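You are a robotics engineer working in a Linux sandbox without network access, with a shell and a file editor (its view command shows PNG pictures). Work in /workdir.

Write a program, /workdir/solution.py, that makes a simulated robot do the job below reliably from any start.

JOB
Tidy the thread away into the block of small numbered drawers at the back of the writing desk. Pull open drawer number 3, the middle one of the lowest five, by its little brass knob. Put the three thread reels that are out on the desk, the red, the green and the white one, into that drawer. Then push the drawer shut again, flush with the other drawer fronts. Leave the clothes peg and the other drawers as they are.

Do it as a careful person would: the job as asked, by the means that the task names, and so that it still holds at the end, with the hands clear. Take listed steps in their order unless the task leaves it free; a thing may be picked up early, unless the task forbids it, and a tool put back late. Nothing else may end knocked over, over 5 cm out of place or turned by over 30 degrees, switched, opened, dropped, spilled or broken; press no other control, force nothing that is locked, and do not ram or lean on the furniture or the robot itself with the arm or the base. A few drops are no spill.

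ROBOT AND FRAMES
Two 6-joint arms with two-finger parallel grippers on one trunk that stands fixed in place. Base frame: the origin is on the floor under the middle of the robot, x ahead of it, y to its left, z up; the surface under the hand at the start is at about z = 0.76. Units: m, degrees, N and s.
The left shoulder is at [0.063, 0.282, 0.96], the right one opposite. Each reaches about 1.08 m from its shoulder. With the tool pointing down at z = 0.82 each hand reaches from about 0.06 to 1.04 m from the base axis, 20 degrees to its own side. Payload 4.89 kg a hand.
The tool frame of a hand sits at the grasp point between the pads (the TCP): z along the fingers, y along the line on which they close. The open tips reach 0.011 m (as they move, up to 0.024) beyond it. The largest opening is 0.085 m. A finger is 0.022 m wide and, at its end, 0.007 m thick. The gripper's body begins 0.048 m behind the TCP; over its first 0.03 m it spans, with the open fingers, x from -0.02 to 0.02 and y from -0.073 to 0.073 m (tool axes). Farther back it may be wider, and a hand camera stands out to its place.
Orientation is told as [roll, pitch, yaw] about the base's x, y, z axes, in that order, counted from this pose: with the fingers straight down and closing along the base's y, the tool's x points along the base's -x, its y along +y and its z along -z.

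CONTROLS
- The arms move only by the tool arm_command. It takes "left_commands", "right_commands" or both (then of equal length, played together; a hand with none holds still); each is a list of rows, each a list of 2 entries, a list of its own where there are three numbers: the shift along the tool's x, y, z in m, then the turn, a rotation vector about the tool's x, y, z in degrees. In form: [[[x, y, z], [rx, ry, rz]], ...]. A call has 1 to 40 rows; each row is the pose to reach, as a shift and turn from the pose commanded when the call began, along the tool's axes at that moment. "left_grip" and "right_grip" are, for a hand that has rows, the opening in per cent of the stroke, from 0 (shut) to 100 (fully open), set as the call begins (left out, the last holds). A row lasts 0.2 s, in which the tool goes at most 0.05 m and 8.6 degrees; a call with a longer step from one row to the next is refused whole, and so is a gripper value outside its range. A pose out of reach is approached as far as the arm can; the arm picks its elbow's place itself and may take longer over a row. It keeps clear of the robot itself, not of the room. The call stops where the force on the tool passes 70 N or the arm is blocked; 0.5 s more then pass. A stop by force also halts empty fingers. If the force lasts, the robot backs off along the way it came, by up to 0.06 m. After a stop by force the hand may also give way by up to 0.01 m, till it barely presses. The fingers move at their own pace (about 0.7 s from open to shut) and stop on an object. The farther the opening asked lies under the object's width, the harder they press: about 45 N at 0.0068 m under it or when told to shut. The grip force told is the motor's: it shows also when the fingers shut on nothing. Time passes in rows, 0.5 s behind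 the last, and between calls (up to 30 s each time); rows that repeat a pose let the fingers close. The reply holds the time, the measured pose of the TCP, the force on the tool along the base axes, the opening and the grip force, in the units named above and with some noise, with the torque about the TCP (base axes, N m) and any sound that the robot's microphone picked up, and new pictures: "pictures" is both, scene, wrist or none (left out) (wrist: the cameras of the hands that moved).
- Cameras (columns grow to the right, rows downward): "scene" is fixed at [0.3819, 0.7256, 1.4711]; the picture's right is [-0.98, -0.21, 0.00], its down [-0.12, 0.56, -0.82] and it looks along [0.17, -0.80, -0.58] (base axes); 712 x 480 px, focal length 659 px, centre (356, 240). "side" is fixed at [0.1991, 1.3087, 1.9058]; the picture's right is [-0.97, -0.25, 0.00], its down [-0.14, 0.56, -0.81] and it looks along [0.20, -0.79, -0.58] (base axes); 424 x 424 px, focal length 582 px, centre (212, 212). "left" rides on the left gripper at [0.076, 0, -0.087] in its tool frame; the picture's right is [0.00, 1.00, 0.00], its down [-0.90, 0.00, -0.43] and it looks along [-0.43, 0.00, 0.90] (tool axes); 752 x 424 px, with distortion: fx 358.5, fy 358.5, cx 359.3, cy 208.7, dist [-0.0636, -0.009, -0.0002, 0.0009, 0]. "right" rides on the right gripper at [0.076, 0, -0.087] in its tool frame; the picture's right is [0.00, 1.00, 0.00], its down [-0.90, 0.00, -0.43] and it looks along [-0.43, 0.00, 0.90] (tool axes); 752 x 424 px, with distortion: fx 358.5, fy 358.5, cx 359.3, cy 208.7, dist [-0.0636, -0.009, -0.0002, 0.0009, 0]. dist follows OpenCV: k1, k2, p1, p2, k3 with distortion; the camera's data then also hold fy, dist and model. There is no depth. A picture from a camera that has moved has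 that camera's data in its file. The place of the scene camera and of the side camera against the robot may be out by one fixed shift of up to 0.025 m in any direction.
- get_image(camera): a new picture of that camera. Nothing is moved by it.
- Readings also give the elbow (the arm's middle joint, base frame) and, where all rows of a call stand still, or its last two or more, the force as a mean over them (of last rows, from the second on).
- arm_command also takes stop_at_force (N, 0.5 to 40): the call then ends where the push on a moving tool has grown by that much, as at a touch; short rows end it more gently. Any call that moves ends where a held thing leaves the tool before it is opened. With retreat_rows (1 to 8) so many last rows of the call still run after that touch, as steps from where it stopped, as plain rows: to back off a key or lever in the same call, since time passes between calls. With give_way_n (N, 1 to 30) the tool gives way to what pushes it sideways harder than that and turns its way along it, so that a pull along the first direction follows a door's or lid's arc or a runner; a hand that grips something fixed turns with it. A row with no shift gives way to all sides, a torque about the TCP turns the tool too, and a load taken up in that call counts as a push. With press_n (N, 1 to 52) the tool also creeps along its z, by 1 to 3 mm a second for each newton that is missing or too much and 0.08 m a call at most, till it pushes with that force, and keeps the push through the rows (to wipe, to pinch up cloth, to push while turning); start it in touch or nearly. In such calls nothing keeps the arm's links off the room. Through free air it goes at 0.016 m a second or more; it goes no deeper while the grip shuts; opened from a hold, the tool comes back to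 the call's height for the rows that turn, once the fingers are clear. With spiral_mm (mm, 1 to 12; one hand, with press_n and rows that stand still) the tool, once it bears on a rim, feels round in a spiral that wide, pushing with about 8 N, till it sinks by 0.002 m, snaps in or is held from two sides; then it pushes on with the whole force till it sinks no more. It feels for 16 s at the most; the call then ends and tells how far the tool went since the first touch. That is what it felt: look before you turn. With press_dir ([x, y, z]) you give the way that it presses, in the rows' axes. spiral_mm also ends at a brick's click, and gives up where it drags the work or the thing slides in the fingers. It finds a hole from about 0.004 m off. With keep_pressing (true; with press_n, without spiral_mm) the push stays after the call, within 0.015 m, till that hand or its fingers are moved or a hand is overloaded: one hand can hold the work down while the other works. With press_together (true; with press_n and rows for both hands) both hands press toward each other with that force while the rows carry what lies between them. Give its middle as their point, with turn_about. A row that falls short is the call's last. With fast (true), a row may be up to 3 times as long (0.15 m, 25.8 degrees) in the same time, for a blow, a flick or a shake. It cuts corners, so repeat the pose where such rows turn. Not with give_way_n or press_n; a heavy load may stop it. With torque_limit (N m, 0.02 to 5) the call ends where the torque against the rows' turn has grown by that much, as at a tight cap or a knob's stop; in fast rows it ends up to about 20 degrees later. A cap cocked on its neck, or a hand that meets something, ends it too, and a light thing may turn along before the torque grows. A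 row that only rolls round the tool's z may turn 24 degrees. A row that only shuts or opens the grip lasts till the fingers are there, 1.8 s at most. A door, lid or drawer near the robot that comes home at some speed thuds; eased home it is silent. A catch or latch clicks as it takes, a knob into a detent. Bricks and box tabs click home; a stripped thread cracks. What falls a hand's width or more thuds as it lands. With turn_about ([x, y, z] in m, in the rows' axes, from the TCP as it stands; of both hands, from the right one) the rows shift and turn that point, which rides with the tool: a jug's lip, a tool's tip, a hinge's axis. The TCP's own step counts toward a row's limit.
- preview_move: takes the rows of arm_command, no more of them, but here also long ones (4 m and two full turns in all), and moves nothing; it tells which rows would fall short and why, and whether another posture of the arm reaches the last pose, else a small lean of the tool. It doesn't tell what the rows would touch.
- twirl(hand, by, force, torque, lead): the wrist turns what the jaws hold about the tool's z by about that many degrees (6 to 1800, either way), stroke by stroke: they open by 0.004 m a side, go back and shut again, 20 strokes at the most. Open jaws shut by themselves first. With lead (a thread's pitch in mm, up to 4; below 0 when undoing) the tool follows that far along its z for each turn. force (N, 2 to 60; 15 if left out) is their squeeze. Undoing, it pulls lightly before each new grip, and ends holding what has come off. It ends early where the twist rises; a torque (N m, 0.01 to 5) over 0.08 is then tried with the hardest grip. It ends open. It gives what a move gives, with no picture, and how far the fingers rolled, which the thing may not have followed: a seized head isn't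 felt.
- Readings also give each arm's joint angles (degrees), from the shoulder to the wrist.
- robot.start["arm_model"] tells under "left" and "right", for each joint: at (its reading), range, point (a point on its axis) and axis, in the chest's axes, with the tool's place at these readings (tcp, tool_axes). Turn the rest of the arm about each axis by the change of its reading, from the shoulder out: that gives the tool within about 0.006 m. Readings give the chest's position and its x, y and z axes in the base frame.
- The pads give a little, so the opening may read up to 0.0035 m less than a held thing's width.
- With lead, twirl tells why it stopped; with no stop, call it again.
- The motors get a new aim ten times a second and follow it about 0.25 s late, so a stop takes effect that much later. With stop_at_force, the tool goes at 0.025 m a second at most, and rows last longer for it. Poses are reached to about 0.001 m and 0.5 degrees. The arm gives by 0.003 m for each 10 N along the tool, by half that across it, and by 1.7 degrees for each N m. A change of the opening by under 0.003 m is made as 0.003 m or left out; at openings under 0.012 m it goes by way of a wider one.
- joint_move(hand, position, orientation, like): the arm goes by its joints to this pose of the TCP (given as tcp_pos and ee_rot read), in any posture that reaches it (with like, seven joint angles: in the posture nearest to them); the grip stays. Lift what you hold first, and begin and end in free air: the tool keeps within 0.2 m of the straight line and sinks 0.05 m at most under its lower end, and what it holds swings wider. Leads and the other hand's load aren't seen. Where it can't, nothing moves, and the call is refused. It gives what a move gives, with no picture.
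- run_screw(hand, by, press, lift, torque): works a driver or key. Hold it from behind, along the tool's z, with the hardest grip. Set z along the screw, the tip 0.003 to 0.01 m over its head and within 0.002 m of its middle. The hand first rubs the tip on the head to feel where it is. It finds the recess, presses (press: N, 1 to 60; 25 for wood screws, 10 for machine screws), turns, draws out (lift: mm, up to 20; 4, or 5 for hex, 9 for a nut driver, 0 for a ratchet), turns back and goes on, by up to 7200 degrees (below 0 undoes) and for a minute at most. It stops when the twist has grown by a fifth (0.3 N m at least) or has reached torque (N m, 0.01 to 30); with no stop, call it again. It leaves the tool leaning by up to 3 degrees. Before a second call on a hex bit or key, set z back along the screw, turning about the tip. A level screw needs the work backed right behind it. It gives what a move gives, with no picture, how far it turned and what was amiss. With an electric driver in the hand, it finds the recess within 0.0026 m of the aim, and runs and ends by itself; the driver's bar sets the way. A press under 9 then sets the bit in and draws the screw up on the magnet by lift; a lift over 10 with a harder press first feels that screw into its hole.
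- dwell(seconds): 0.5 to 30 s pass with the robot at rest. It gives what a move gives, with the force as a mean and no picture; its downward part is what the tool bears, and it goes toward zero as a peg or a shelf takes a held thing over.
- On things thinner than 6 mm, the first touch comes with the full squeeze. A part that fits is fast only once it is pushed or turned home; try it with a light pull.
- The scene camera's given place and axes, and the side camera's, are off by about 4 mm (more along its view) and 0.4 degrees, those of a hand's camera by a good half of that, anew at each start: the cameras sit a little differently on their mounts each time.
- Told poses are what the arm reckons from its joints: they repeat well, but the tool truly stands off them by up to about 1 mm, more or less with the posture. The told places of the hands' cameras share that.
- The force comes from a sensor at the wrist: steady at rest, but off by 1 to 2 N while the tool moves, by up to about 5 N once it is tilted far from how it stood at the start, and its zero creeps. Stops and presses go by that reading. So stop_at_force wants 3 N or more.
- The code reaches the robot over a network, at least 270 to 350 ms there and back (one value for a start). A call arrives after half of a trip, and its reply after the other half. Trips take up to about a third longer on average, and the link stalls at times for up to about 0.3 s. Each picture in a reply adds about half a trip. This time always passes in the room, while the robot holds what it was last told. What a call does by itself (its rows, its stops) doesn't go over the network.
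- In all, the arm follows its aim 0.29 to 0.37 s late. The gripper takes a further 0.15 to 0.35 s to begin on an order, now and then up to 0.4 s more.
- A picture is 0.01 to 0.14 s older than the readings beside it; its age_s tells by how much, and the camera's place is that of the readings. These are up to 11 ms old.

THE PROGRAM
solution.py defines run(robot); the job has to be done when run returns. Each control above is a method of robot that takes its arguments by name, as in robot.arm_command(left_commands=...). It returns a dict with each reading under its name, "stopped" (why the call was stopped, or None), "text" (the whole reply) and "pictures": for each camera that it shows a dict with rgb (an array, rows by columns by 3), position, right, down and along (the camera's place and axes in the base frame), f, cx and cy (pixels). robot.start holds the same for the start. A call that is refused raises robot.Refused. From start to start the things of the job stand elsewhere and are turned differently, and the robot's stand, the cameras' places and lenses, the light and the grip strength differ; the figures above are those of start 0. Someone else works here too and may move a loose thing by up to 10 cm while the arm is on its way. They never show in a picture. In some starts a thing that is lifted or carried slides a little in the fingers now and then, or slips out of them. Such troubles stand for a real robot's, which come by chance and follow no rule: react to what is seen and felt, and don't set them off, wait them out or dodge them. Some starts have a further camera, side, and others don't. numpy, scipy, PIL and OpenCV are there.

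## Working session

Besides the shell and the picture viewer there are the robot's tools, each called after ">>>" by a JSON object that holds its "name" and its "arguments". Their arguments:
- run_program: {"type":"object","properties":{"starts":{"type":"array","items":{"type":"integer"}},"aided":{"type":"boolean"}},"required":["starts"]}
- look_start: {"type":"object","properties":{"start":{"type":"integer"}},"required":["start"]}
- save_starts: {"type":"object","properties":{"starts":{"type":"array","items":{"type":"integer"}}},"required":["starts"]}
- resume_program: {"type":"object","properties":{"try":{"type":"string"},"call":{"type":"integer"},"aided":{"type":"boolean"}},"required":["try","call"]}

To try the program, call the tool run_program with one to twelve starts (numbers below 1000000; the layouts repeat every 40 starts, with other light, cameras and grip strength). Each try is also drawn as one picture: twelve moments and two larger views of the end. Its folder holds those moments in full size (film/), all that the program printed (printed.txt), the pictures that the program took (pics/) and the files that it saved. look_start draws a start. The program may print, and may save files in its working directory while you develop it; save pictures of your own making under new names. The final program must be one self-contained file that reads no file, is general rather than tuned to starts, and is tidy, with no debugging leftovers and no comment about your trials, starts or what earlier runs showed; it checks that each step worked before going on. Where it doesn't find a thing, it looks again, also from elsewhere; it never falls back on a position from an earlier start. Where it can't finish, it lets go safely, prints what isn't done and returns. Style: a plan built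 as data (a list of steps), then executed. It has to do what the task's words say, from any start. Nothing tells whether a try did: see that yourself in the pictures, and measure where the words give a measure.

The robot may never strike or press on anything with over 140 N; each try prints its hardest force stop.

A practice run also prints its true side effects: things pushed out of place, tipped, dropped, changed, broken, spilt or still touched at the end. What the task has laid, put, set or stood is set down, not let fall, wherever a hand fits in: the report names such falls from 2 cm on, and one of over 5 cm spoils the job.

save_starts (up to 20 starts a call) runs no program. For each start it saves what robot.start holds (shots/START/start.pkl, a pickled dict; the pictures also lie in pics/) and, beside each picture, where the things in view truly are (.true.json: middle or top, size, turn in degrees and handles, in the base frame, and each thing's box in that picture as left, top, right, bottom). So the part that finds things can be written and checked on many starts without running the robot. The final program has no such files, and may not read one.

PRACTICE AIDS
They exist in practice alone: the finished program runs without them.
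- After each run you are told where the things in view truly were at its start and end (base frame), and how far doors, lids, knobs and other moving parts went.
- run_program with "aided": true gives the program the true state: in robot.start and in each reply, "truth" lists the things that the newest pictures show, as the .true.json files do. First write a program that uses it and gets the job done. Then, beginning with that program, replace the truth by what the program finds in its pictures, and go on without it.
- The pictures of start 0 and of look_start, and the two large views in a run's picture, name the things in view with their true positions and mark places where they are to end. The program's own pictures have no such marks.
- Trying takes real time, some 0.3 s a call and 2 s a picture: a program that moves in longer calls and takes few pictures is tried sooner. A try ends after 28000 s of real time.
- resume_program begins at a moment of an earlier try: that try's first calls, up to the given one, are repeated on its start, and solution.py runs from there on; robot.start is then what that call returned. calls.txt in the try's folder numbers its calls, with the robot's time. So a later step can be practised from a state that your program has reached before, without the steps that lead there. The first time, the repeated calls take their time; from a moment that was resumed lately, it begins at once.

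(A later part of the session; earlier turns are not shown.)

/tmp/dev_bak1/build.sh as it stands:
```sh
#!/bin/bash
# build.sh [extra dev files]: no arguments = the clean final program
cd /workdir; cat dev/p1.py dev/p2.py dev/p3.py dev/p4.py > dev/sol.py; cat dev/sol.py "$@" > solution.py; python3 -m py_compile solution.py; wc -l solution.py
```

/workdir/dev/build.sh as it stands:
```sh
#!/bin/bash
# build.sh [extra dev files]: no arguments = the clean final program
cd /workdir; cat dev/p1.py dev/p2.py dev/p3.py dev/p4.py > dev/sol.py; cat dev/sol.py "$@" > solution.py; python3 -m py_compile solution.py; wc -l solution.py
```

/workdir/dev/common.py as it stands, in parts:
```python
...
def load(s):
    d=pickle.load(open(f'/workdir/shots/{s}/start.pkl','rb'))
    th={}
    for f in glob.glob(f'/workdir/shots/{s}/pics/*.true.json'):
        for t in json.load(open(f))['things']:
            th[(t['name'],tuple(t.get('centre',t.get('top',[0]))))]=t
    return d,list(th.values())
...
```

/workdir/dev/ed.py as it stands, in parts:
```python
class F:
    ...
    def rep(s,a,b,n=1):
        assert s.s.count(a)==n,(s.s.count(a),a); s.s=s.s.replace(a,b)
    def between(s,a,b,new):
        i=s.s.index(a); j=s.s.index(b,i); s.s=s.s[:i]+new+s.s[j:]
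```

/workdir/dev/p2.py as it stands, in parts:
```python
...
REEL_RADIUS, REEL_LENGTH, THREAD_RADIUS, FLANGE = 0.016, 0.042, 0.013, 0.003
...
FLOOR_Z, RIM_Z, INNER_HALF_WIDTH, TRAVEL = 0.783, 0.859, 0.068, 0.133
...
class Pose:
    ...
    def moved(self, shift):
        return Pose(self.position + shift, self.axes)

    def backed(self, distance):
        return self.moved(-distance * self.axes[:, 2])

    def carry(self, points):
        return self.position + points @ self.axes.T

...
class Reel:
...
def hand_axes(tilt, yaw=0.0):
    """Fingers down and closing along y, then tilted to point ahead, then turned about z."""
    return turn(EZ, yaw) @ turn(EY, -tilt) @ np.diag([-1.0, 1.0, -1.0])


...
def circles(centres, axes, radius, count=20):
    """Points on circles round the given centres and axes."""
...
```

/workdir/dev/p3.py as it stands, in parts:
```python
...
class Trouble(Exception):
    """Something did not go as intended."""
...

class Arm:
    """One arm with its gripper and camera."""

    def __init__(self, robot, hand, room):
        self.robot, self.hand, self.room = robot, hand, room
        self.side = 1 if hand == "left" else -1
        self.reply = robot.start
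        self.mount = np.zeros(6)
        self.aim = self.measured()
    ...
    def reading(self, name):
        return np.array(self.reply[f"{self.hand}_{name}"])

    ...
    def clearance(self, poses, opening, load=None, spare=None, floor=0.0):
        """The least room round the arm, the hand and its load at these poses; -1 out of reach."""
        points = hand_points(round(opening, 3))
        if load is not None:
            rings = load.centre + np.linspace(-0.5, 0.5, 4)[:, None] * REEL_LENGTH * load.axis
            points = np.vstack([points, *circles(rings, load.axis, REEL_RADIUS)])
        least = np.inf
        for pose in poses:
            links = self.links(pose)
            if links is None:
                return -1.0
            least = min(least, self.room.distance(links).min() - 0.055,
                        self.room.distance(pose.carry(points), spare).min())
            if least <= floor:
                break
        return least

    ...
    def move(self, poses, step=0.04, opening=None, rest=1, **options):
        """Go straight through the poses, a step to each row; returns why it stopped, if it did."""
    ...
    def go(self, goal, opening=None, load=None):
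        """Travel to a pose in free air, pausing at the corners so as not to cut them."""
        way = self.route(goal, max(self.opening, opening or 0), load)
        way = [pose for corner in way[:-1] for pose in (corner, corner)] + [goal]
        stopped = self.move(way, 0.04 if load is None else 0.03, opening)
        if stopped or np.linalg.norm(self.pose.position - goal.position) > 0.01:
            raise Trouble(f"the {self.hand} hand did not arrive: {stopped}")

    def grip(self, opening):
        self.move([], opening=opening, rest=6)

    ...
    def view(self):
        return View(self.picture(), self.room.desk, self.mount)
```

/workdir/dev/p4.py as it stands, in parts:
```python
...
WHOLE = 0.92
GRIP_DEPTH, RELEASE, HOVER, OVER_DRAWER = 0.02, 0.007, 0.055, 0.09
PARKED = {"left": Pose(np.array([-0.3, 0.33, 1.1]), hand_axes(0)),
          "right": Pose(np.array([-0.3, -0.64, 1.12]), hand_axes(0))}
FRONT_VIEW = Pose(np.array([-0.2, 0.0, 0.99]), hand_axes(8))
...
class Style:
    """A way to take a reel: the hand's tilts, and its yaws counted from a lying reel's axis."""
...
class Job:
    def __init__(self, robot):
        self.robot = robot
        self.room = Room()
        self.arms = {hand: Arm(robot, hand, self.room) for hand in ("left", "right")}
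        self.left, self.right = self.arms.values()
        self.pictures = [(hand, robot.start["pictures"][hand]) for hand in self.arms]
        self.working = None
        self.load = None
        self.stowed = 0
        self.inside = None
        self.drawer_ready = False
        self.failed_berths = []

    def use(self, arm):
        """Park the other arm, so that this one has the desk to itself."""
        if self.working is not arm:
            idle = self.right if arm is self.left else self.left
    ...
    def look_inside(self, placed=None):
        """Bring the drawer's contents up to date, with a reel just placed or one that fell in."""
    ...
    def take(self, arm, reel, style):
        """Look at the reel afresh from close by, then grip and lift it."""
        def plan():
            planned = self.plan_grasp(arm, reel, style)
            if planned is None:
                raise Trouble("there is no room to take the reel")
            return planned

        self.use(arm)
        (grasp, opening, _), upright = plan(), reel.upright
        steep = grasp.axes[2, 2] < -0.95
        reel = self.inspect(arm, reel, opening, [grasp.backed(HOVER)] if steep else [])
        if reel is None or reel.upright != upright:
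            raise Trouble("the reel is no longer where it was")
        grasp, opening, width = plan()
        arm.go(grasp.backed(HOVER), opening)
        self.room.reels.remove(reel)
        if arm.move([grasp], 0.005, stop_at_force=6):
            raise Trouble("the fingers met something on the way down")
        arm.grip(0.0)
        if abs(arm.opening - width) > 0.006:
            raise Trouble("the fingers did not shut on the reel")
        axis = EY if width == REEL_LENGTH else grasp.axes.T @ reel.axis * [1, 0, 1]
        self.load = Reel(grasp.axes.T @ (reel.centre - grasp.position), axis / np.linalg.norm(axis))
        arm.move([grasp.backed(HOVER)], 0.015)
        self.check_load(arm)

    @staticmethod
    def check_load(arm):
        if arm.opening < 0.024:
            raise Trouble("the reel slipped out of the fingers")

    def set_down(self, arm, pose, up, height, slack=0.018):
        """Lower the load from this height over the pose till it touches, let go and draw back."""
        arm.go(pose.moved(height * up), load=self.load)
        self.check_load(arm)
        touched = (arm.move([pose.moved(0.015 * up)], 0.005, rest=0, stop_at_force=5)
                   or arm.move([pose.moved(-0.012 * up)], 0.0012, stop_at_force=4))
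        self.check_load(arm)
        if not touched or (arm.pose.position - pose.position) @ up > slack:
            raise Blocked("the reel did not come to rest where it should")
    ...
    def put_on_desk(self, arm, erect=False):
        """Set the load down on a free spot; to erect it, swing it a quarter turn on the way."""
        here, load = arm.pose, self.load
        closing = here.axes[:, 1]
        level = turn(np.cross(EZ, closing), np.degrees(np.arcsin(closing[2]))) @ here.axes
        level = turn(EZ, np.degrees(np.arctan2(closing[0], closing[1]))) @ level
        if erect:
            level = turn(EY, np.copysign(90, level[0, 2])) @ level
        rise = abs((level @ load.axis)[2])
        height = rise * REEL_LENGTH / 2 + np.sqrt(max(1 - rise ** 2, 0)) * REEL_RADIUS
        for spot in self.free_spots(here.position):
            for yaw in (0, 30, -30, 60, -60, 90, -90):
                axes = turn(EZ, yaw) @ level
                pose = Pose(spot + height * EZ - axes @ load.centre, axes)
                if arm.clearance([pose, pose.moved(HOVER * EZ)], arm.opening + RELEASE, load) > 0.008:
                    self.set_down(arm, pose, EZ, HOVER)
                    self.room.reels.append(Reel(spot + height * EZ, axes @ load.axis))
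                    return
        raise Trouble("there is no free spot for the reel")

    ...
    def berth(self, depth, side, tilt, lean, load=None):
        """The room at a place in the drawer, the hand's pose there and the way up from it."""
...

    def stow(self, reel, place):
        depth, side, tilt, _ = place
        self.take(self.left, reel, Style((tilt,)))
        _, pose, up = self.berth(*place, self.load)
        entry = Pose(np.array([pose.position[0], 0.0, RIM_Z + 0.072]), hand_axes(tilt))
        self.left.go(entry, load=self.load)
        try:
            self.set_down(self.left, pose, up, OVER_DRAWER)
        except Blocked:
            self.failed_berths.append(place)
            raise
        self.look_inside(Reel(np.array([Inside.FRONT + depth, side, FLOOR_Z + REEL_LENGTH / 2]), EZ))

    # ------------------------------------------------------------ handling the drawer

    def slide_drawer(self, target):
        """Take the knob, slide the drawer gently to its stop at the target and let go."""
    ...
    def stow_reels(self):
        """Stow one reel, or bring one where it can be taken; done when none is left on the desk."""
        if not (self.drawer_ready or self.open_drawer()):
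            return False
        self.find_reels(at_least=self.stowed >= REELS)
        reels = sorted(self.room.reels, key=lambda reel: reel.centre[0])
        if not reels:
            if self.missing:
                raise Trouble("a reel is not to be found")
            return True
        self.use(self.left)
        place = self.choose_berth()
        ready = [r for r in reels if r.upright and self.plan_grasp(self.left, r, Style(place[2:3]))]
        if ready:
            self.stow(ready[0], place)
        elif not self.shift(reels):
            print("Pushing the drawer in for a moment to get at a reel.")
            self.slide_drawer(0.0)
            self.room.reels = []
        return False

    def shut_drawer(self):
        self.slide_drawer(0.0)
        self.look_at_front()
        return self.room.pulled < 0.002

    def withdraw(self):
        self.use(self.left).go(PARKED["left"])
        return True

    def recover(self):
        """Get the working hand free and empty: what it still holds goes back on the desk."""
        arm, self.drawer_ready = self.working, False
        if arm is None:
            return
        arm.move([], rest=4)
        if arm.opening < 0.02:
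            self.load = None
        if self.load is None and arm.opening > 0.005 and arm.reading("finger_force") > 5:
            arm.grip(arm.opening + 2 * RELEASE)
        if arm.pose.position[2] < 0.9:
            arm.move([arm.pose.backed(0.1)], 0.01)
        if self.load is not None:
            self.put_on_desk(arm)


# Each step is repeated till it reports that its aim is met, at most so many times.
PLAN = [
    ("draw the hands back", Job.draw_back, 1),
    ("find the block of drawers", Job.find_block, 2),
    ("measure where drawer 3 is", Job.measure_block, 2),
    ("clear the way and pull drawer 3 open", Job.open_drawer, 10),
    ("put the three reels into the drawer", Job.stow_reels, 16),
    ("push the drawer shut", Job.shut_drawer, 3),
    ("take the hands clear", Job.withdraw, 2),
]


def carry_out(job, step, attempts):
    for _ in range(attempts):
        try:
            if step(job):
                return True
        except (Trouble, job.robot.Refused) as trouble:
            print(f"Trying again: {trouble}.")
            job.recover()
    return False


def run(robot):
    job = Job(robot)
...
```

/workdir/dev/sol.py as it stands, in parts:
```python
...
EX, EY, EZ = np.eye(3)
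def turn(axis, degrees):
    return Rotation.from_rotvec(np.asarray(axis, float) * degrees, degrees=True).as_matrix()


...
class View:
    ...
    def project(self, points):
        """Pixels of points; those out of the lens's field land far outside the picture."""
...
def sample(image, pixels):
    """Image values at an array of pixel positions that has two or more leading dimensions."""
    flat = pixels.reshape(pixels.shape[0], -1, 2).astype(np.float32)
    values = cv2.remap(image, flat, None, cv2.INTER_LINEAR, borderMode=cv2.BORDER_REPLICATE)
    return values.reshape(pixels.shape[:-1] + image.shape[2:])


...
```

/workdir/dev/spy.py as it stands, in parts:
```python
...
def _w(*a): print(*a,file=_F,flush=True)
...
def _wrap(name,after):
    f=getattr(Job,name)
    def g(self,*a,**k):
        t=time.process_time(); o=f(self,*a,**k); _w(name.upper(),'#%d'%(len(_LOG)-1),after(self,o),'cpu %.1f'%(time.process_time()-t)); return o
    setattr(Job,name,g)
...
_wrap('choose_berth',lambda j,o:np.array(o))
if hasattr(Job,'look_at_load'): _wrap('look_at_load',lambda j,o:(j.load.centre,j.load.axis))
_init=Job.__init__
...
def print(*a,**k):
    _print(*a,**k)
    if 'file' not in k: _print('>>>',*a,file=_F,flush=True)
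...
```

```bash
cd /workdir; python3 - <<'E'
import sys; sys.path.insert(0,'dev')
from ed import F
open('dev/p2.py','a').write('''

def measure_seat(view, pose, load):
    """How far a reel held by its top has slid down and swung: its thread's two borders tell."""
    hue = np.diff(np.log(cv2.GaussianBlur(view.rgb.astype(np.float32), (0, 0), 1.5) + 10))
    up, half = -np.sign(load.axis[2]) * load.axis, REEL_LENGTH / 2 - FLANGE
    angle = np.radians(np.arange(-45, 46, 5))[:, None]
    trials = []
    for slid, swung in product(np.arange(-0.004, 0.022, 0.001), range(-30, 50, 2)):
        top, axis = load.centre + (half - slid) * up, turn(EY, swung) @ up
        arc = np.cos(angle) * np.cross(axis, EY) + np.sin(angle) * EY
        borders = view.project(pose.carry(np.array([top + REEL_RADIUS * arc,
                                                    top - 2 * half * axis + THREAD_RADIUS * arc])))
        upper, lower = (sample(hue, borders + [0, 3]) - sample(hue, borders - [0, 3])).mean(1)
        trials.append((-upper @ lower, slid, swung))
    contrast, slid, swung = max(trials)
    return (slid, swung) if contrast > 0.03 else (0.0, 90)
''')
with F('dev/p3.py') as f:
    f.rep('''class Arm:''','''class Hopeless(Exception):
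    """Trying again would not help."""


class Arm:''')
    f.rep("points = np.vstack([points, *circles(rings, load.axis, REEL_RADIUS)])","points = np.vstack([points, rings, *circles(rings, load.axis, REEL_RADIUS)])")
    f.rep('''        if stopped or np.linalg.norm(self.pose.position - goal.position) > 0.01:
            raise Trouble(f"the {self.hand} hand did not arrive: {stopped}")
''','''        if load is not None:
            self.check_hold()
        if stopped or np.linalg.norm(self.pose.position - goal.position) > 0.01:
            raise Trouble(f"the {self.hand} hand did not arrive: {stopped}")

    def check_hold(self):
        if self.opening < 0.024:
            raise Trouble("the reel slipped out of the fingers")
''')
with F('dev/p4.py') as f:
    f.rep('''        self.check_load(arm)

    @staticmethod
    def check_load(arm):
        if arm.opening < 0.024:
            raise Trouble("the reel slipped out of the fingers")

    def set_down(self, arm, pose, up, height, slack=0.018):
        """Lower the load from this height over the pose till it touches, let go and draw back."""
        arm.go(pose.moved(height * up), load=self.load)
        self.check_load(arm)
        touched = (arm.move([pose.moved(0.015 * up)], 0.005, rest=0, stop_at_force=5)
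                   or arm.move([pose.moved(-0.012 * up)], 0.0012, stop_at_force=4))
        self.check_load(arm)
''','''        arm.check_hold()

    def check_seat(self, arm):
        """See that an upright reel still sits in the fingers as it was taken."""
        slid, swung = measure_seat(arm.view(), arm.pose, self.load)
        if (slid > 0.008 or abs(swung) > 12) and self.regrips < 3:
            self.regrips += 1
            self.load.centre += max(slid, 0) * EZ
            raise Trouble("the reel has slid in the fingers")

    def set_down(self, arm, pose, up, height, slack):
        """Lower the load till it touches, within the slack round the pose; let go and draw back."""
        arm.go(pose.moved(height * up), load=self.load)
        touched = (arm.move([pose.moved(0.015 * up)], 0.005, rest=0, stop_at_force=5)
                   or arm.move([pose.moved(-0.7 * slack * up)], 0.0012, stop_at_force=4))
        arm.check_hold()
''')
    f.rep("self.set_down(arm, pose, EZ, HOVER)","self.set_down(arm, pose, EZ, HOVER, slack=0.04)")
    f.rep('''        self.failed_berths = []
''','''        self.failed_berths = []
        self.regrips = 0
        self.vain_searches = 0
        self.troubled = False
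''')
    f.between('    def stow(self, reel, place):','        self.look_inside(Reel(','''    def stow(self, reel, place):
        """Stand a reel at a place in the drawer; if places fail, it may rest higher on what is there."""
        arm, (depth, side, tilt, _) = self.left, place
        self.take(arm, reel, Style((tilt,)))
        _, pose, up = self.berth(*place, self.load)
        self.check_seat(arm)
        arm.go(Pose(np.array([pose.position[0], 0.0, ENTRY_Z]), hand_axes(tilt)), load=self.load)
        self.check_seat(arm)
        try:
            self.set_down(arm, pose, up, OVER_DRAWER, 0.018 if len(self.failed_berths) < 2 else 0.038)
        except Blocked:
            self.check_seat(arm)
            self.failed_berths.append(place)
            raise
        self.regrips = 0
''')
    f.rep("GRIP_DEPTH, RELEASE, HOVER, OVER_DRAWER = 0.02, 0.007, 0.055, 0.09\n","GRIP_DEPTH, RELEASE, HOVER, OVER_DRAWER = 0.02, 0.007, 0.055, 0.09\nENTRY_Z = RIM_Z + 0.072\n")
    f.rep('''            if self.missing:
                raise Trouble("a reel is not to be found")
            return True
''','''            if not self.missing:
                return True
            self.vain_searches += 1
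            raise (Trouble if self.vain_searches < 3 else Hopeless)("a reel is not to be found")
''')
s=open('dev/p4.py').read()
i=s.index('    def recover(self):')
s=s[:i]+'''    def recover(self):
        """After trouble, get the working hand free and empty: what it holds goes back on the desk."""
        arm, self.drawer_ready = self.working, False
        if arm is not None:
            arm.move([], rest=4)
            if arm.opening < 0.02:
                self.load = None
            if self.load is None and arm.opening > 0.005 and arm.reading("finger_force") > 5:
                arm.grip(arm.opening + 2 * RELEASE)
            if arm.clearance([arm.pose], arm.opening, self.load) < 0.01 or arm.pose.position[2] < 0.85:
                arm.move([arm.pose.backed(0.09)], 0.01)
            if self.load is not None:
                self.put_on_desk(arm)
        self.troubled = False

    def wind_up(self):
        """Leave the unfinished job tidy, with the drawer shut and the hands clear."""
        return (self.room.pulled < 0.002 or self.shut_drawer()) and self.withdraw()


# Each step is repeated till it reports that its aim is met, at most so many times.
PLAN = [
    ("draw the hands back", Job.draw_back, 1),
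    ("find the block of drawers", Job.find_block, 2),
    ("measure where drawer 3 is", Job.measure_block, 2),
    ("clear the way and pull drawer 3 open", Job.open_drawer, 15),
    ("put the three reels into the drawer", Job.stow_reels, 30),
    ("push the drawer shut", Job.shut_drawer, 4),
    ("take the hands clear", Job.withdraw, 2),
]


def carry_out(job, step, attempts):
    for _ in range(attempts):
        try:
            if job.troubled:
                job.recover()
            if step(job):
                return True
        except (Trouble, job.robot.Refused) as trouble:
            print(f"Trouble: {trouble}.")
            job.troubled = True
        except Hopeless as reason:
            print(f"Giving up: {reason}.")
            break
    return False


def run(robot):
    job = Job(robot)
    for number, (name, step, attempts) in enumerate(PLAN):
        if not carry_out(job, step, attempts):
            if job.working:
                carry_out(job, Job.wind_up, 3)
            print("Not done: " + "; ".join(name for name, *_ in PLAN[number:]) + ".")
            return
        print(f"Done: {name}.")
'''
open('dev/p4.py','w').write(s)
with F('dev/spy.py') as f:
    f.rep("if hasattr(Job,'look_at_load'): _wrap('look_at_load',lambda j,o:(j.load.centre,j.load.axis))","""_ms=measure_seat
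def measure_seat(*a):
    o=_ms(*a); _w('SEAT #%d %.0f %d'%(len(_LOG)-1,o[0]*1000,o[1])); return o""")
E
cat dev/ed.py; grep -n -A22 "def stow(self" dev/p4.py
```

```text
class F:
    def __init__(s,p): s.p=p; s.s=open(p).read()
    def __enter__(s): return s
    def __exit__(s,t,*a):
        if t is None: open(s.p,'w').write(s.s)
    def rep(s,a,b,n=1):
        assert s.s.count(a)==n,(s.s.count(a),a); s.s=s.s.replace(a,b)
    def between(s,a,b,new):
        i=s.s.index(a); j=s.s.index(b,i); s.s=s.s[:i]+new+s.s[j:]
312:    def stow(self, reel, place):
313-        """Stand a reel at a place in the drawer; if places fail, it may rest higher on what is there."""
314-        arm, (depth, side, tilt, _) = self.left, place
315-        self.take(arm, reel, Style((tilt,)))
316-        _, pose, up = self.berth(*place, self.load)
317-        self.check_seat(arm)
318-        arm.go(Pose(np.array([pose.position[0], 0.0, ENTRY_Z]), hand_axes(tilt)), load=self.load)
319-        self.check_seat(arm)
320-        try:
321-            self.set_down(arm, pose, up, OVER_DRAWER, 0.018 if len(self.failed_berths) < 2 else 0.038)
322-        except Blocked:
323-            self.check_seat(arm)
324-            self.failed_berths.append(place)
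325-            raise
326-        self.regrips = 0
327-        self.look_inside(Reel(np.array([Inside.FRONT + depth, side, FLOOR_Z + REEL_LENGTH / 2]), EZ))
328-
329-    # ------------------------------------------------------------ handling the drawer
330-
331-    def slide_drawer(self, target):
332-        """Take the knob, slide the drawer gently to its stop at the target and let go."""
333-        arm, room = self.use(self.left), self.room
334-        self.drawer_ready = False
```

```bash
cd /workdir; bash dev/build.sh dev/spy.py; python3 -m pyflakes dev/sol.py 2>/dev/null; python3 -c "import solution"
```

```text
1288 solution.py
```

>>> {"name": "run_program", "arguments": {"starts": [16,17,18,19,20,21], "aided": true}}

```text
start 16: the program ran to its end; ended at 254 s after 99 calls; force stops 0; side effects: none; picture: runs/011_start16/film.png
truly, at the start (base frame, m): sewing drawer number three middle [0.748, 0.12, 0.815], slid to 0.0 (shut 0.0, open 0.133); thread reel middle [0.561, 0.073, 0.781], turned -115.0 degrees; thread reel middle [0.399, -0.119, 0.781], turned 30.0 degrees; thread reel middle [0.364, -0.175, 0.781], turned -93.0 degrees; sewing drawer number fifteen middle [0.748, -0.238, 1.045], slid to 0.0 (shut 0.0, open 0.133); sewing drawer number twelve middle [0.748, 0.299, 1.045], slid to 0.0 (shut 0.0, open 0.133); thread reel middle [0.79, -0.264, 1.034], turned -93.0 degrees; thread reel middle [0.793, 0.273, 1.034], turned -92.0 degrees; thread reel middle [0.791, 0.325, 1.034], turned -87.0 degrees; sewing drawer number ten middle [0.748, -0.238, 0.93], slid to 0.0 (shut 0.0, open 0.133); sewing drawer number fourteen middle [0.748, -0.059, 1.045], slid to 0.0 (shut 0.0, open 0.133); thread reel middle [0.791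, -0.086, 1.034], turned -91.0 degrees; sewing drawer number thirteen middle [0.748, 0.12, 1.045], slid to 0.0 (shut 0.0, open 0.133); sewing drawer number seven middle [0.748, 0.299, 0.93], slid to 0.0 (shut 0.0, open 0.133); sewing drawer number eleven middle [0.748, 0.478, 1.045], slid to 0.0 (shut 0.0, open 0.133); thread reel middle [0.791, 0.452, 1.034], turned -90.0 degrees
truly, at the end (base frame, m): sewing drawer number three middle [0.748, 0.12, 0.815], slid to 0.0 (shut 0.0, open 0.133); thread reel middle [0.759, 0.12, 0.804], turned -115.0 degrees; thread reel middle [0.736, 0.074, 0.804], turned 29.0 degrees; thread reel middle [0.734, 0.167, 0.804], turned -94.0 degrees; desk fan vanes middle [0.653, -0.5, 1.025], turned to 0.0 degrees (shut 0.0, open 180.0); sewing drawer number eleven middle [0.748, 0.478, 1.045], slid to 0.0 (shut 0.0, open 0.133); desk fan speed dial middle [0.625, -0.5, 0.807], turned to 0.0 degrees (shut 0.0, open 120.0); desk fan middle [0.695, -0.5, 0.959], turned -90.0 degrees; sewing drawer number twelve middle [0.748, 0.299, 1.045], slid to 0.0 (shut 0.0, open 0.133); sewing drawer number six middle [0.748, 0.478, 0.93], slid to 0.0 (shut 0.0, open 0.133); thread reel middle [0.791, 0.452, 1.034], turned -90.0 degrees; sewing drawer number seven middle [0.748, 0.299, 0.93], slid to 0.0 (shut 0.0, open 0.133); thread reel middle [0.793, 0.273, 1.034], turned -92.0 degrees
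truly, parts that move: sewing drawer number three slides from 0 (shut) to 133 (open) mm: 0 at the start, 0 to 132.6 on the way, 0 at the end; sewing drawer number fifteen slides from 0 (shut) to 133 (open) mm: 0 at the start, 0 to 0 on the way, 0 at the end; sewing drawer number twelve slides from 0 (shut) to 133 (open) mm: 0 at the start, 0 to 0 on the way, 0 at the end; sewing drawer number ten slides from 0 (shut) to 133 (open) mm: 0 at the start, 0 to 0 on the way, 0 at the end; sewing drawer number fourteen slides from 0 (shut) to 133 (open) mm: 0 at the start, 0 to 0 on the way, 0 at the end; sewing drawer number thirteen slides from 0 (shut) to 133 (open) mm: 0 at the start, 0 to 0 on the way, 0 at the end; sewing drawer number seven slides from 0 (shut) to 133 (open) mm: 0 at the start, 0 to 0 on the way, 0 at the end; sewing drawer number eleven slides from 0 (shut) to 133 (open) mm: 0 at the start, 0 to 0 on the way, 0 at the end
Done: draw the hands back.
Done: find the block of drawers.
Done: measure where drawer 3 is.
Done: clear the way and pull drawer 3 open.
Done: put the three reels into the drawer.
Done: push the drawer shut.
Done: take the hands clear.

start 17: the program ran to its end; ended at 379 s after 152 calls; force stops 0; side effects: reel is still touched; picture: runs/011_start17/film.png
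truly, at the start (base frame, m): sewing drawer number three middle [0.748, 0.12, 0.815], slid to 0.0 (shut 0.0, open 0.133); thread reel middle [0.509, 0.065, 0.781], turned -142.0 degrees; thread reel middle [0.574, 0.04, 0.781], turned -130.0 degrees; thread reel middle [0.545, -0.356, 0.781], turned -127.0 degrees; sewing drawer number twelve middle [0.748, 0.299, 1.045], slid to 0.0 (shut 0.0, open 0.133); sewing drawer number fifteen middle [0.748, -0.238, 1.045], slid to 0.0 (shut 0.0, open 0.133); sewing drawer number seven middle [0.748, 0.299, 0.93], slid to 0.0 (shut 0.0, open 0.133); sewing drawer number eleven middle [0.748, 0.478, 1.045], slid to 0.0 (shut 0.0, open 0.133); sewing drawer number thirteen middle [0.748, 0.12, 1.045], slid to 0.0 (shut 0.0, open 0.133); thread reel middle [0.793, -0.21, 1.034], turned -92.0 degrees; sewing drawer number fourteen middle [0.748, -0.059, 1.045], slid to 0.0 (shut 0.0, open 0.133); sewing drawer number ten middle [0.748, -0.238, 0.93], slid to 0.0 (shut 0.0, open 0.133); sewing drawer number six middle [0.748, 0.478, 0.93], slid to 0.0 (shut 0.0, open 0.133); sewing drawer number eight middle [0.748, 0.12, 0.93], slid to 0.0 (shut 0.0, open 0.133); desk fan vanes middle [0.653, -0.5, 1.025], turned to 0.0 degrees (shut 0.0, open 180.0); sewing drawer number two middle [0.748, 0.299, 0.815], slid to 0.0 (shut 0.0, open 0.133)
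truly, at the end (base frame, m): sewing drawer number three middle [0.615, 0.12, 0.815], slid to 0.1326 (shut 0.0, open 0.133); thread reel middle [0.601, 0.167, 0.804], turned -136.0 degrees; inside of the sewing drawer number three top [0.659, 0.12, 0.783], turned -90.0 degrees; thread reel middle [0.601, 0.074, 0.804], turned -133.0 degrees; thread reel middle [0.567, -0.481, 1.198], turned -1.0 degrees; desk fan vanes middle [0.653, -0.5, 1.025], turned to 0.0 degrees (shut 0.0, open 180.0); sewing drawer number fifteen middle [0.748, -0.238, 1.045], slid to 0.0 (shut 0.0, open 0.133); desk fan middle [0.695, -0.5, 0.959], turned -90.0 degrees; sewing drawer number eleven middle [0.748, 0.478, 1.045], slid to 0.0 (shut 0.0, open 0.133); sewing drawer number twelve middle [0.748, 0.299, 1.045], slid to 0.0 (shut 0.0, open 0.133); sewing drawer number six middle [0.748, 0.478, 0.93], slid to 0.0 (shut 0.0, open 0.133); thread reel middle [0.793, -0.21, 1.034], turned -92.0 degrees; sewing drawer number ten middle [0.748, -0.238, 0.93], slid to 0.0 (shut 0.0, open 0.133); sewing drawer number seven middle [0.748, 0.299, 0.93], slid to 0.0 (shut 0.0, open 0.133)
truly, parts that move: sewing drawer number three slides from 0 (shut) to 133 (open) mm: 0 at the start, 0 to 132.6 on the way, 132.6 at the end; sewing drawer number twelve slides from 0 (shut) to 133 (open) mm: 0 at the start, 0 to 0 on the way, 0 at the end; sewing drawer number fifteen slides from 0 (shut) to 133 (open) mm: 0 at the start, 0 to 0 on the way, 0 at the end; sewing drawer number seven slides from 0 (shut) to 133 (open) mm: 0 at the start, 0 to 0 on the way, 0 at the end; sewing drawer number eleven slides from 0 (shut) to 133 (open) mm: 0 at the start, 0 to 0 on the way, 0 at the end; sewing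 drawer number thirteen slides from 0 (shut) to 133 (open) mm: 0 at the start, 0 to 0 on the way, 0 at the end; sewing drawer number fourteen slides from 0 (shut) to 133 (open) mm: 0 at the start, 0 to 0 on the way, 0 at the end; sewing drawer number ten slides from 0 (shut) to 133 (open) mm: 0 at the start, 0 to 0 on the way, 0 at the end
Done: draw the hands back.
Done: find the block of drawers.
Done: measure where drawer 3 is.
Done: clear the way and pull drawer 3 open.
Trouble: the reel slipped out of the fingers.
Trouble: there is no free spot for the reel.
Trouble: the right hand has no free way.
Trouble: the right hand has no free way.
Trouble: the right hand has no free way.
Trouble: the right hand has no free way.
Trouble: the right hand has no free way.
Trouble: the right hand has no free way.
Trouble: the right hand has no free way.
Trouble: the right hand has no free way.
Trouble: the right hand has no free way.
Trouble: the right hand has no free way.
Trouble: the right hand has no free way.
Trouble: the right hand has no free way.
Trouble: the right hand has no free way.
Trouble: the right hand has no free way.
Trouble: the right hand has no free way.
Trouble: the right hand has no free way.
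Trouble: the right hand has no free way.
Trouble: the right hand has no free way.
Trouble: the right hand has no free way.
Trouble: the right hand has no free way.
Trouble: the right hand has no free way.
Trouble: the right hand has no free way.
Trouble: the right hand has no free way.
Trouble: the right hand has no free way.
Trouble: the right hand has no free way.
Trouble: the right hand has no free way.
Trouble: the right hand has no free way.
Trouble: the right hand has no free way.
Not done: put the three reels into the drawer; push the drawer shut; take the hands clear.

start 18: the program ran to its end; ended at 306 s after 118 calls; force stops 0; side effects: none; picture: runs/011_start18/film.png
truly, at the start (base frame, m): sewing drawer number three middle [0.848, 0.12, 0.815], slid to 0.0 (shut 0.0, open 0.133); thread reel middle [0.574, 0.037, 0.781], turned 29.0 degrees; thread reel middle [0.653, 0.124, 0.781], turned -132.0 degrees; thread reel middle [0.645, -0.156, 0.781], turned 138.0 degrees; sewing drawer number fifteen middle [0.848, -0.238, 1.045], slid to 0.0 (shut 0.0, open 0.133); sewing drawer number fourteen middle [0.848, -0.059, 1.045], slid to 0.0 (shut 0.0, open 0.133); sewing drawer number ten middle [0.848, -0.238, 0.93], slid to 0.0 (shut 0.0, open 0.133); thread reel middle [0.891, -0.086, 1.034], turned -91.0 degrees; sewing drawer number twelve middle [0.848, 0.299, 1.045], slid to 0.0 (shut 0.0, open 0.133); desk fan vanes middle [0.753, -0.5, 1.025], turned to 0.0 degrees (shut 0.0, open 180.0); sewing drawer number thirteen middle [0.848, 0.12, 1.045], slid to 0.0 (shut 0.0, open 0.133); sewing drawer number nine middle [0.848, -0.059, 0.93], slid to 0.0 (shut 0.0, open 0.133); clothes peg middle [0.514, -0.25, 0.765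], turned -90.0 degrees; sewing drawer number seven middle [0.848, 0.299, 0.93], slid to 0.0 (shut 0.0, open 0.133); sewing drawer number eight middle [0.848, 0.12, 0.93], slid to 0.0 (shut 0.0, open 0.133); sewing drawer number five middle [0.848, -0.238, 0.815], slid to 0.0 (shut 0.0, open 0.133)
truly, at the end (base frame, m): sewing drawer number three middle [0.848, 0.12, 0.815], slid to 0.0 (shut 0.0, open 0.133); thread reel middle [0.833, 0.166, 0.804], turned 20.0 degrees; thread reel middle [0.86, 0.122, 0.804], turned 109.0 degrees; thread reel middle [0.836, 0.076, 0.804], turned 140.0 degrees; desk fan vanes middle [0.753, -0.5, 1.025], turned to 0.0 degrees (shut 0.0, open 180.0); sewing drawer number twelve middle [0.848, 0.299, 1.045], slid to 0.0 (shut 0.0, open 0.133); sewing drawer number six middle [0.848, 0.478, 0.93], slid to 0.0 (shut 0.0, open 0.133); sewing drawer number seven middle [0.848, 0.299, 0.93], slid to 0.0 (shut 0.0, open 0.133); desk fan middle [0.795, -0.5, 0.959], turned -90.0 degrees
truly, parts that move: sewing drawer number three slides from 0 (shut) to 133 (open) mm: 0 at the start, 0 to 132.6 on the way, 0 at the end; sewing drawer number fifteen slides from 0 (shut) to 133 (open) mm: 0 at the start, 0 to 0 on the way, 0 at the end; sewing drawer number fourteen slides from 0 (shut) to 133 (open) mm: 0 at the start, 0 to 0 on the way, 0 at the end; sewing drawer number ten slides from 0 (shut) to 133 (open) mm: 0 at the start, 0 to 0 on the way, 0 at the end; sewing drawer number twelve slides from 0 (shut) to 133 (open) mm: 0 at the start, 0 to 0 on the way, 0 at the end; desk fan vanes turns from 0 (shut) to 180 (open) degrees: 0 at the start, 0 to 0 on the way, 0 at the end; sewing drawer number thirteen slides from 0 (shut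) to 133 (open) mm: 0 at the start, 0 to 0 on the way, 0 at the end; sewing drawer number nine slides from 0 (shut) to 133 (open) mm: 0 at the start, 0 to 0 on the way, 0 at the end
Done: draw the hands back.
Done: find the block of drawers.
Done: measure where drawer 3 is.
Trouble: the reel slipped out of the fingers.
Done: clear the way and pull drawer 3 open.
Trouble: the reel is no longer where it was.
Done: put the three reels into the drawer.
Done: push the drawer shut.
Done: take the hands clear.

start 19: the program ran to its end; ended at 219 s after 87 calls; force stops 0; side effects: none; picture: runs/011_start19/film.png
truly, at the start (base frame, m): sewing drawer number three middle [0.898, 0.22, 0.815], slid to 0.0 (shut 0.0, open 0.133); thread reel middle [0.604, 0.126, 0.781], turned -103.0 degrees; thread reel middle [0.731, 0.042, 0.781], turned 111.0 degrees; thread reel middle [0.557, -0.067, 0.781], turned 40.0 degrees; sewing drawer number thirteen middle [0.898, 0.22, 1.045], slid to 0.0 (shut 0.0, open 0.133); sewing drawer number twelve middle [0.898, 0.399, 1.045], slid to 0.0 (shut 0.0, open 0.133)
truly, at the end (base frame, m): sewing drawer number three middle [0.898, 0.22, 0.815], slid to 0.0 (shut 0.0, open 0.133); thread reel middle [0.885, 0.173, 0.804], turned -101.0 degrees; thread reel middle [0.91, 0.221, 0.804], turned 111.0 degrees; thread reel middle [0.884, 0.267, 0.804], turned 41.0 degrees; desk fan vanes middle [0.803, -0.4, 1.025], turned to 0.0 degrees (shut 0.0, open 180.0); desk fan speed dial middle [0.775, -0.4, 0.807], turned to 0.0 degrees (shut 0.0, open 120.0); sewing drawer number twelve middle [0.898, 0.399, 1.045], slid to 0.0 (shut 0.0, open 0.133); desk fan middle [0.845, -0.4, 0.959], turned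 -90.0 degrees; sewing drawer number six middle [0.898, 0.579, 0.93], slid to 0.0 (shut 0.0, open 0.133); sewing drawer number seven middle [0.898, 0.399, 0.93], slid to 0.0 (shut 0.0, open 0.133)
truly, parts that move: sewing drawer number three slides from 0 (shut) to 133 (open) mm: 0 at the start, 0 to 132.6 on the way, 0 at the end; sewing drawer number thirteen slides from 0 (shut) to 133 (open) mm: 0 at the start, 0 to 0 on the way, 0 at the end; sewing drawer number twelve slides from 0 (shut) to 133 (open) mm: 0 at the start, 0 to 0 on the way, 0 at the end; desk fan vanes turns from 0 (shut) to 180 (open) degrees: 0 at the start, 0 to 0 on the way, 0 at the end; desk fan speed dial turns from 0 (shut) to 120 (open) degrees: 0 at the start, 0 to 0 on the way, 0 at the end; sewing drawer number eight slides from 0 (shut) to 133 (open) mm: 0 at the start, 0 to 0 on the way, 0 at the end; sewing drawer number seven slides from 0 (shut) to 133 (open) mm: 0 at the start, 0 to 0 on the way, 0 at the end; sewing drawer number fourteen slides from 0 (shut) to 133 (open) mm: 0 at the start, 0 to 0 on the way, 0 at the end
Done: draw the hands back.
Done: find the block of drawers.
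Done: measure where drawer 3 is.
Done: clear the way and pull drawer 3 open.
Done: put the three reels into the drawer.
Done: push the drawer shut.
Done: take the hands clear.

start 20: the program ran to its end; ended at 248 s after 99 calls; force stops 0; side effects: none; picture: runs/011_start20/film.png
truly, at the start (base frame, m): sewing drawer number three middle [0.848, 0.12, 0.815], slid to 0.0 (shut 0.0, open 0.133); thread reel middle [0.564, -0.121, 0.781], turned 135.0 degrees; thread reel middle [0.598, 0.129, 0.781], turned -171.0 degrees; thread reel middle [0.717, -0.083, 0.781], turned 73.0 degrees; sewing drawer number fifteen middle [0.848, -0.238, 1.045], slid to 0.0 (shut 0.0, open 0.133); sewing drawer number fourteen middle [0.848, -0.059, 1.045], slid to 0.0 (shut 0.0, open 0.133); sewing drawer number ten middle [0.848, -0.238, 0.93], slid to 0.0 (shut 0.0, open 0.133); sewing drawer number twelve middle [0.848, 0.299, 1.045], slid to 0.0 (shut 0.0, open 0.133); thread reel middle [0.891, -0.086, 1.034], turned -91.0 degrees; clothes peg middle [0.694, -0.25, 0.765], turned -90.0 degrees; sewing drawer number nine middle [0.848, -0.059, 0.93], slid to 0.0 (shut 0.0, open 0.133); desk fan vanes middle [0.753, -0.5, 1.025], turned to 0.0 degrees (shut 0.0, open 180.0); thread reel middle [0.892, -0.032, 1.034], turned -88.0 degrees; sewing drawer number thirteen middle [0.848, 0.12, 1.045], slid to 0.0 (shut 0.0, open 0.133); sewing drawer number eleven middle [0.848, 0.478, 1.045], slid to 0.0 (shut 0.0, open 0.133); sewing drawer number seven middle [0.848, 0.299, 0.93], slid to 0.0 (shut 0.0, open 0.133)
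truly, at the end (base frame, m): sewing drawer number three middle [0.848, 0.12, 0.815], slid to 0.0 (shut 0.0, open 0.133); thread reel middle [0.835, 0.168, 0.804], turned 134.0 degrees; thread reel middle [0.834, 0.075, 0.804], turned -170.0 degrees; thread reel middle [0.859, 0.121, 0.804], turned 73.0 degrees; desk fan vanes middle [0.753, -0.5, 1.025], turned to 0.0 degrees (shut 0.0, open 180.0); sewing drawer number eleven middle [0.848, 0.478, 1.045], slid to 0.0 (shut 0.0, open 0.133); sewing drawer number twelve middle [0.848, 0.299, 1.045], slid to 0.0 (shut 0.0, open 0.133); sewing drawer number six middle [0.848, 0.478, 0.93], slid to 0.0 (shut 0.0, open 0.133); sewing drawer number seven middle [0.848, 0.299, 0.93], slid to 0.0 (shut 0.0, open 0.133); desk fan middle [0.795, -0.5, 0.959], turned -90.0 degrees
truly, parts that move: sewing drawer number three slides from 0 (shut) to 133 (open) mm: 0 at the start, 0 to 132.6 on the way, 0 at the end; sewing drawer number fifteen slides from 0 (shut) to 133 (open) mm: 0 at the start, 0 to 0 on the way, 0 at the end; sewing drawer number fourteen slides from 0 (shut) to 133 (open) mm: 0 at the start, 0 to 0 on the way, 0 at the end; sewing drawer number ten slides from 0 (shut) to 133 (open) mm: 0 at the start, 0 to 0 on the way, 0 at the end; sewing drawer number twelve slides from 0 (shut) to 133 (open) mm: 0 at the start, 0 to 0 on the way, 0 at the end; sewing drawer number nine slides from 0 (shut) to 133 (open) mm: 0 at the start, 0 to 0 on the way, 0 at the end; desk fan vanes turns from 0 (shut) to 180 (open) degrees: 0 at the start, 0 to 0 on the way, 0 at the end; sewing drawer number thirteen slides from 0 (shut) to 133 (open) mm: 0 at the start, 0 to 0 on the way, 0 at the end
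Done: draw the hands back.
Done: find the block of drawers.
Done: measure where drawer 3 is.
Done: clear the way and pull drawer 3 open.
Done: put the three reels into the drawer.
Done: push the drawer shut.
Done: take the hands clear.

start 21: the program ran to its end; ended at 215 s after 87 calls; force stops 0; side effects: none; picture: runs/011_start21/film.png
truly, at the start (base frame, m): sewing drawer number three middle [0.848, 0.17, 0.815], slid to 0.0 (shut 0.0, open 0.133); thread reel middle [0.467, 0.063, 0.781], turned -47.0 degrees; thread reel middle [0.724, -0.067, 0.781], turned 2.0 degrees; thread reel middle [0.542, -0.077, 0.781], turned 151.0 degrees; sewing drawer number fifteen middle [0.848, -0.187, 1.045], slid to 0.0 (shut 0.0, open 0.133); sewing drawer number fourteen middle [0.848, -0.009, 1.045], slid to 0.0 (shut 0.0, open 0.133); sewing drawer number ten middle [0.848, -0.187, 0.93], slid to 0.0 (shut 0.0, open 0.133); thread reel middle [0.89, -0.214, 1.034], turned -93.0 degrees; sewing drawer number thirteen middle [0.848, 0.17, 1.045], slid to 0.0 (shut 0.0, open 0.133); sewing drawer number twelve middle [0.848, 0.35, 1.045], slid to 0.0 (shut 0.0, open 0.133); thread reel middle [0.891, -0.036, 1.034], turned -91.0 degrees; desk fan vanes middle [0.753, -0.45, 1.025], turned to 0.0 degrees (shut 0.0, open 180.0); sewing drawer number nine middle [0.848, -0.009, 0.93], slid to 0.0 (shut 0.0, open 0.133); clothes peg middle [0.681, -0.2, 0.765], turned -90.0 degrees; thread reel middle [0.893, 0.323, 1.034], turned -92.0 degrees; sewing drawer number eight middle [0.848, 0.17, 0.93], slid to 0.0 (shut 0.0, open 0.133)
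truly, at the end (base frame, m): sewing drawer number three middle [0.848, 0.17, 0.815], slid to 0.0 (shut 0.0, open 0.133); thread reel middle [0.835, 0.217, 0.804], turned -50.0 degrees; thread reel middle [0.858, 0.169, 0.804], turned 2.0 degrees; thread reel middle [0.835, 0.124, 0.804], turned 151.0 degrees; desk fan vanes middle [0.753, -0.45, 1.025], turned to 0.0 degrees (shut 0.0, open 180.0); sewing drawer number eleven middle [0.848, 0.529, 1.045], slid to 0.0 (shut 0.0, open 0.133); sewing drawer number twelve middle [0.848, 0.35, 1.045], slid to 0.0 (shut 0.0, open 0.133); sewing drawer number six middle [0.848, 0.529, 0.93], slid to 0.0 (shut 0.0, open 0.133); thread reel middle [0.891, 0.502, 1.034], turned -90.0 degrees; sewing drawer number seven middle [0.848, 0.35, 0.93], slid to 0.0 (shut 0.0, open 0.133); thread reel middle [0.891, 0.375, 1.034], turned -87.0 degrees; thread reel middle [0.893, 0.323, 1.034], turned -92.0 degrees; desk fan speed dial middle [0.725, -0.45, 0.807], turned to 0.0 degrees (shut 0.0, open 120.0)
truly, parts that move: sewing drawer number three slides from 0 (shut) to 133 (open) mm: 0 at the start, 0 to 132.6 on the way, 0 at the end; sewing drawer number fifteen slides from 0 (shut) to 133 (open) mm: 0 at the start, 0 to 0 on the way, 0 at the end; sewing drawer number fourteen slides from 0 (shut) to 133 (open) mm: 0 at the start, 0 to 0 on the way, 0 at the end; sewing drawer number ten slides from 0 (shut) to 133 (open) mm: 0 at the start, 0 to 0 on the way, 0 at the end; sewing drawer number thirteen slides from 0 (shut) to 133 (open) mm: 0 at the start, 0 to 0 on the way, 0 at the end; sewing drawer number twelve slides from 0 (shut) to 133 (open) mm: 0 at the start, 0 to 0 on the way, 0 at the end; desk fan vanes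 turns from 0 (shut) to 180 (open) degrees: 0 at the start, 0 to 0 on the way, 0 at the end; sewing drawer number nine slides from 0 (shut) to 133 (open) mm: 0 at the start, 0 to 0 on the way, 0 at the end
Done: draw the hands back.
Done: find the block of drawers.
Done: measure where drawer 3 is.
Done: clear the way and pull drawer 3 open.
Done: put the three reels into the drawer.
Done: push the drawer shut.
Done: take the hands clear.
```

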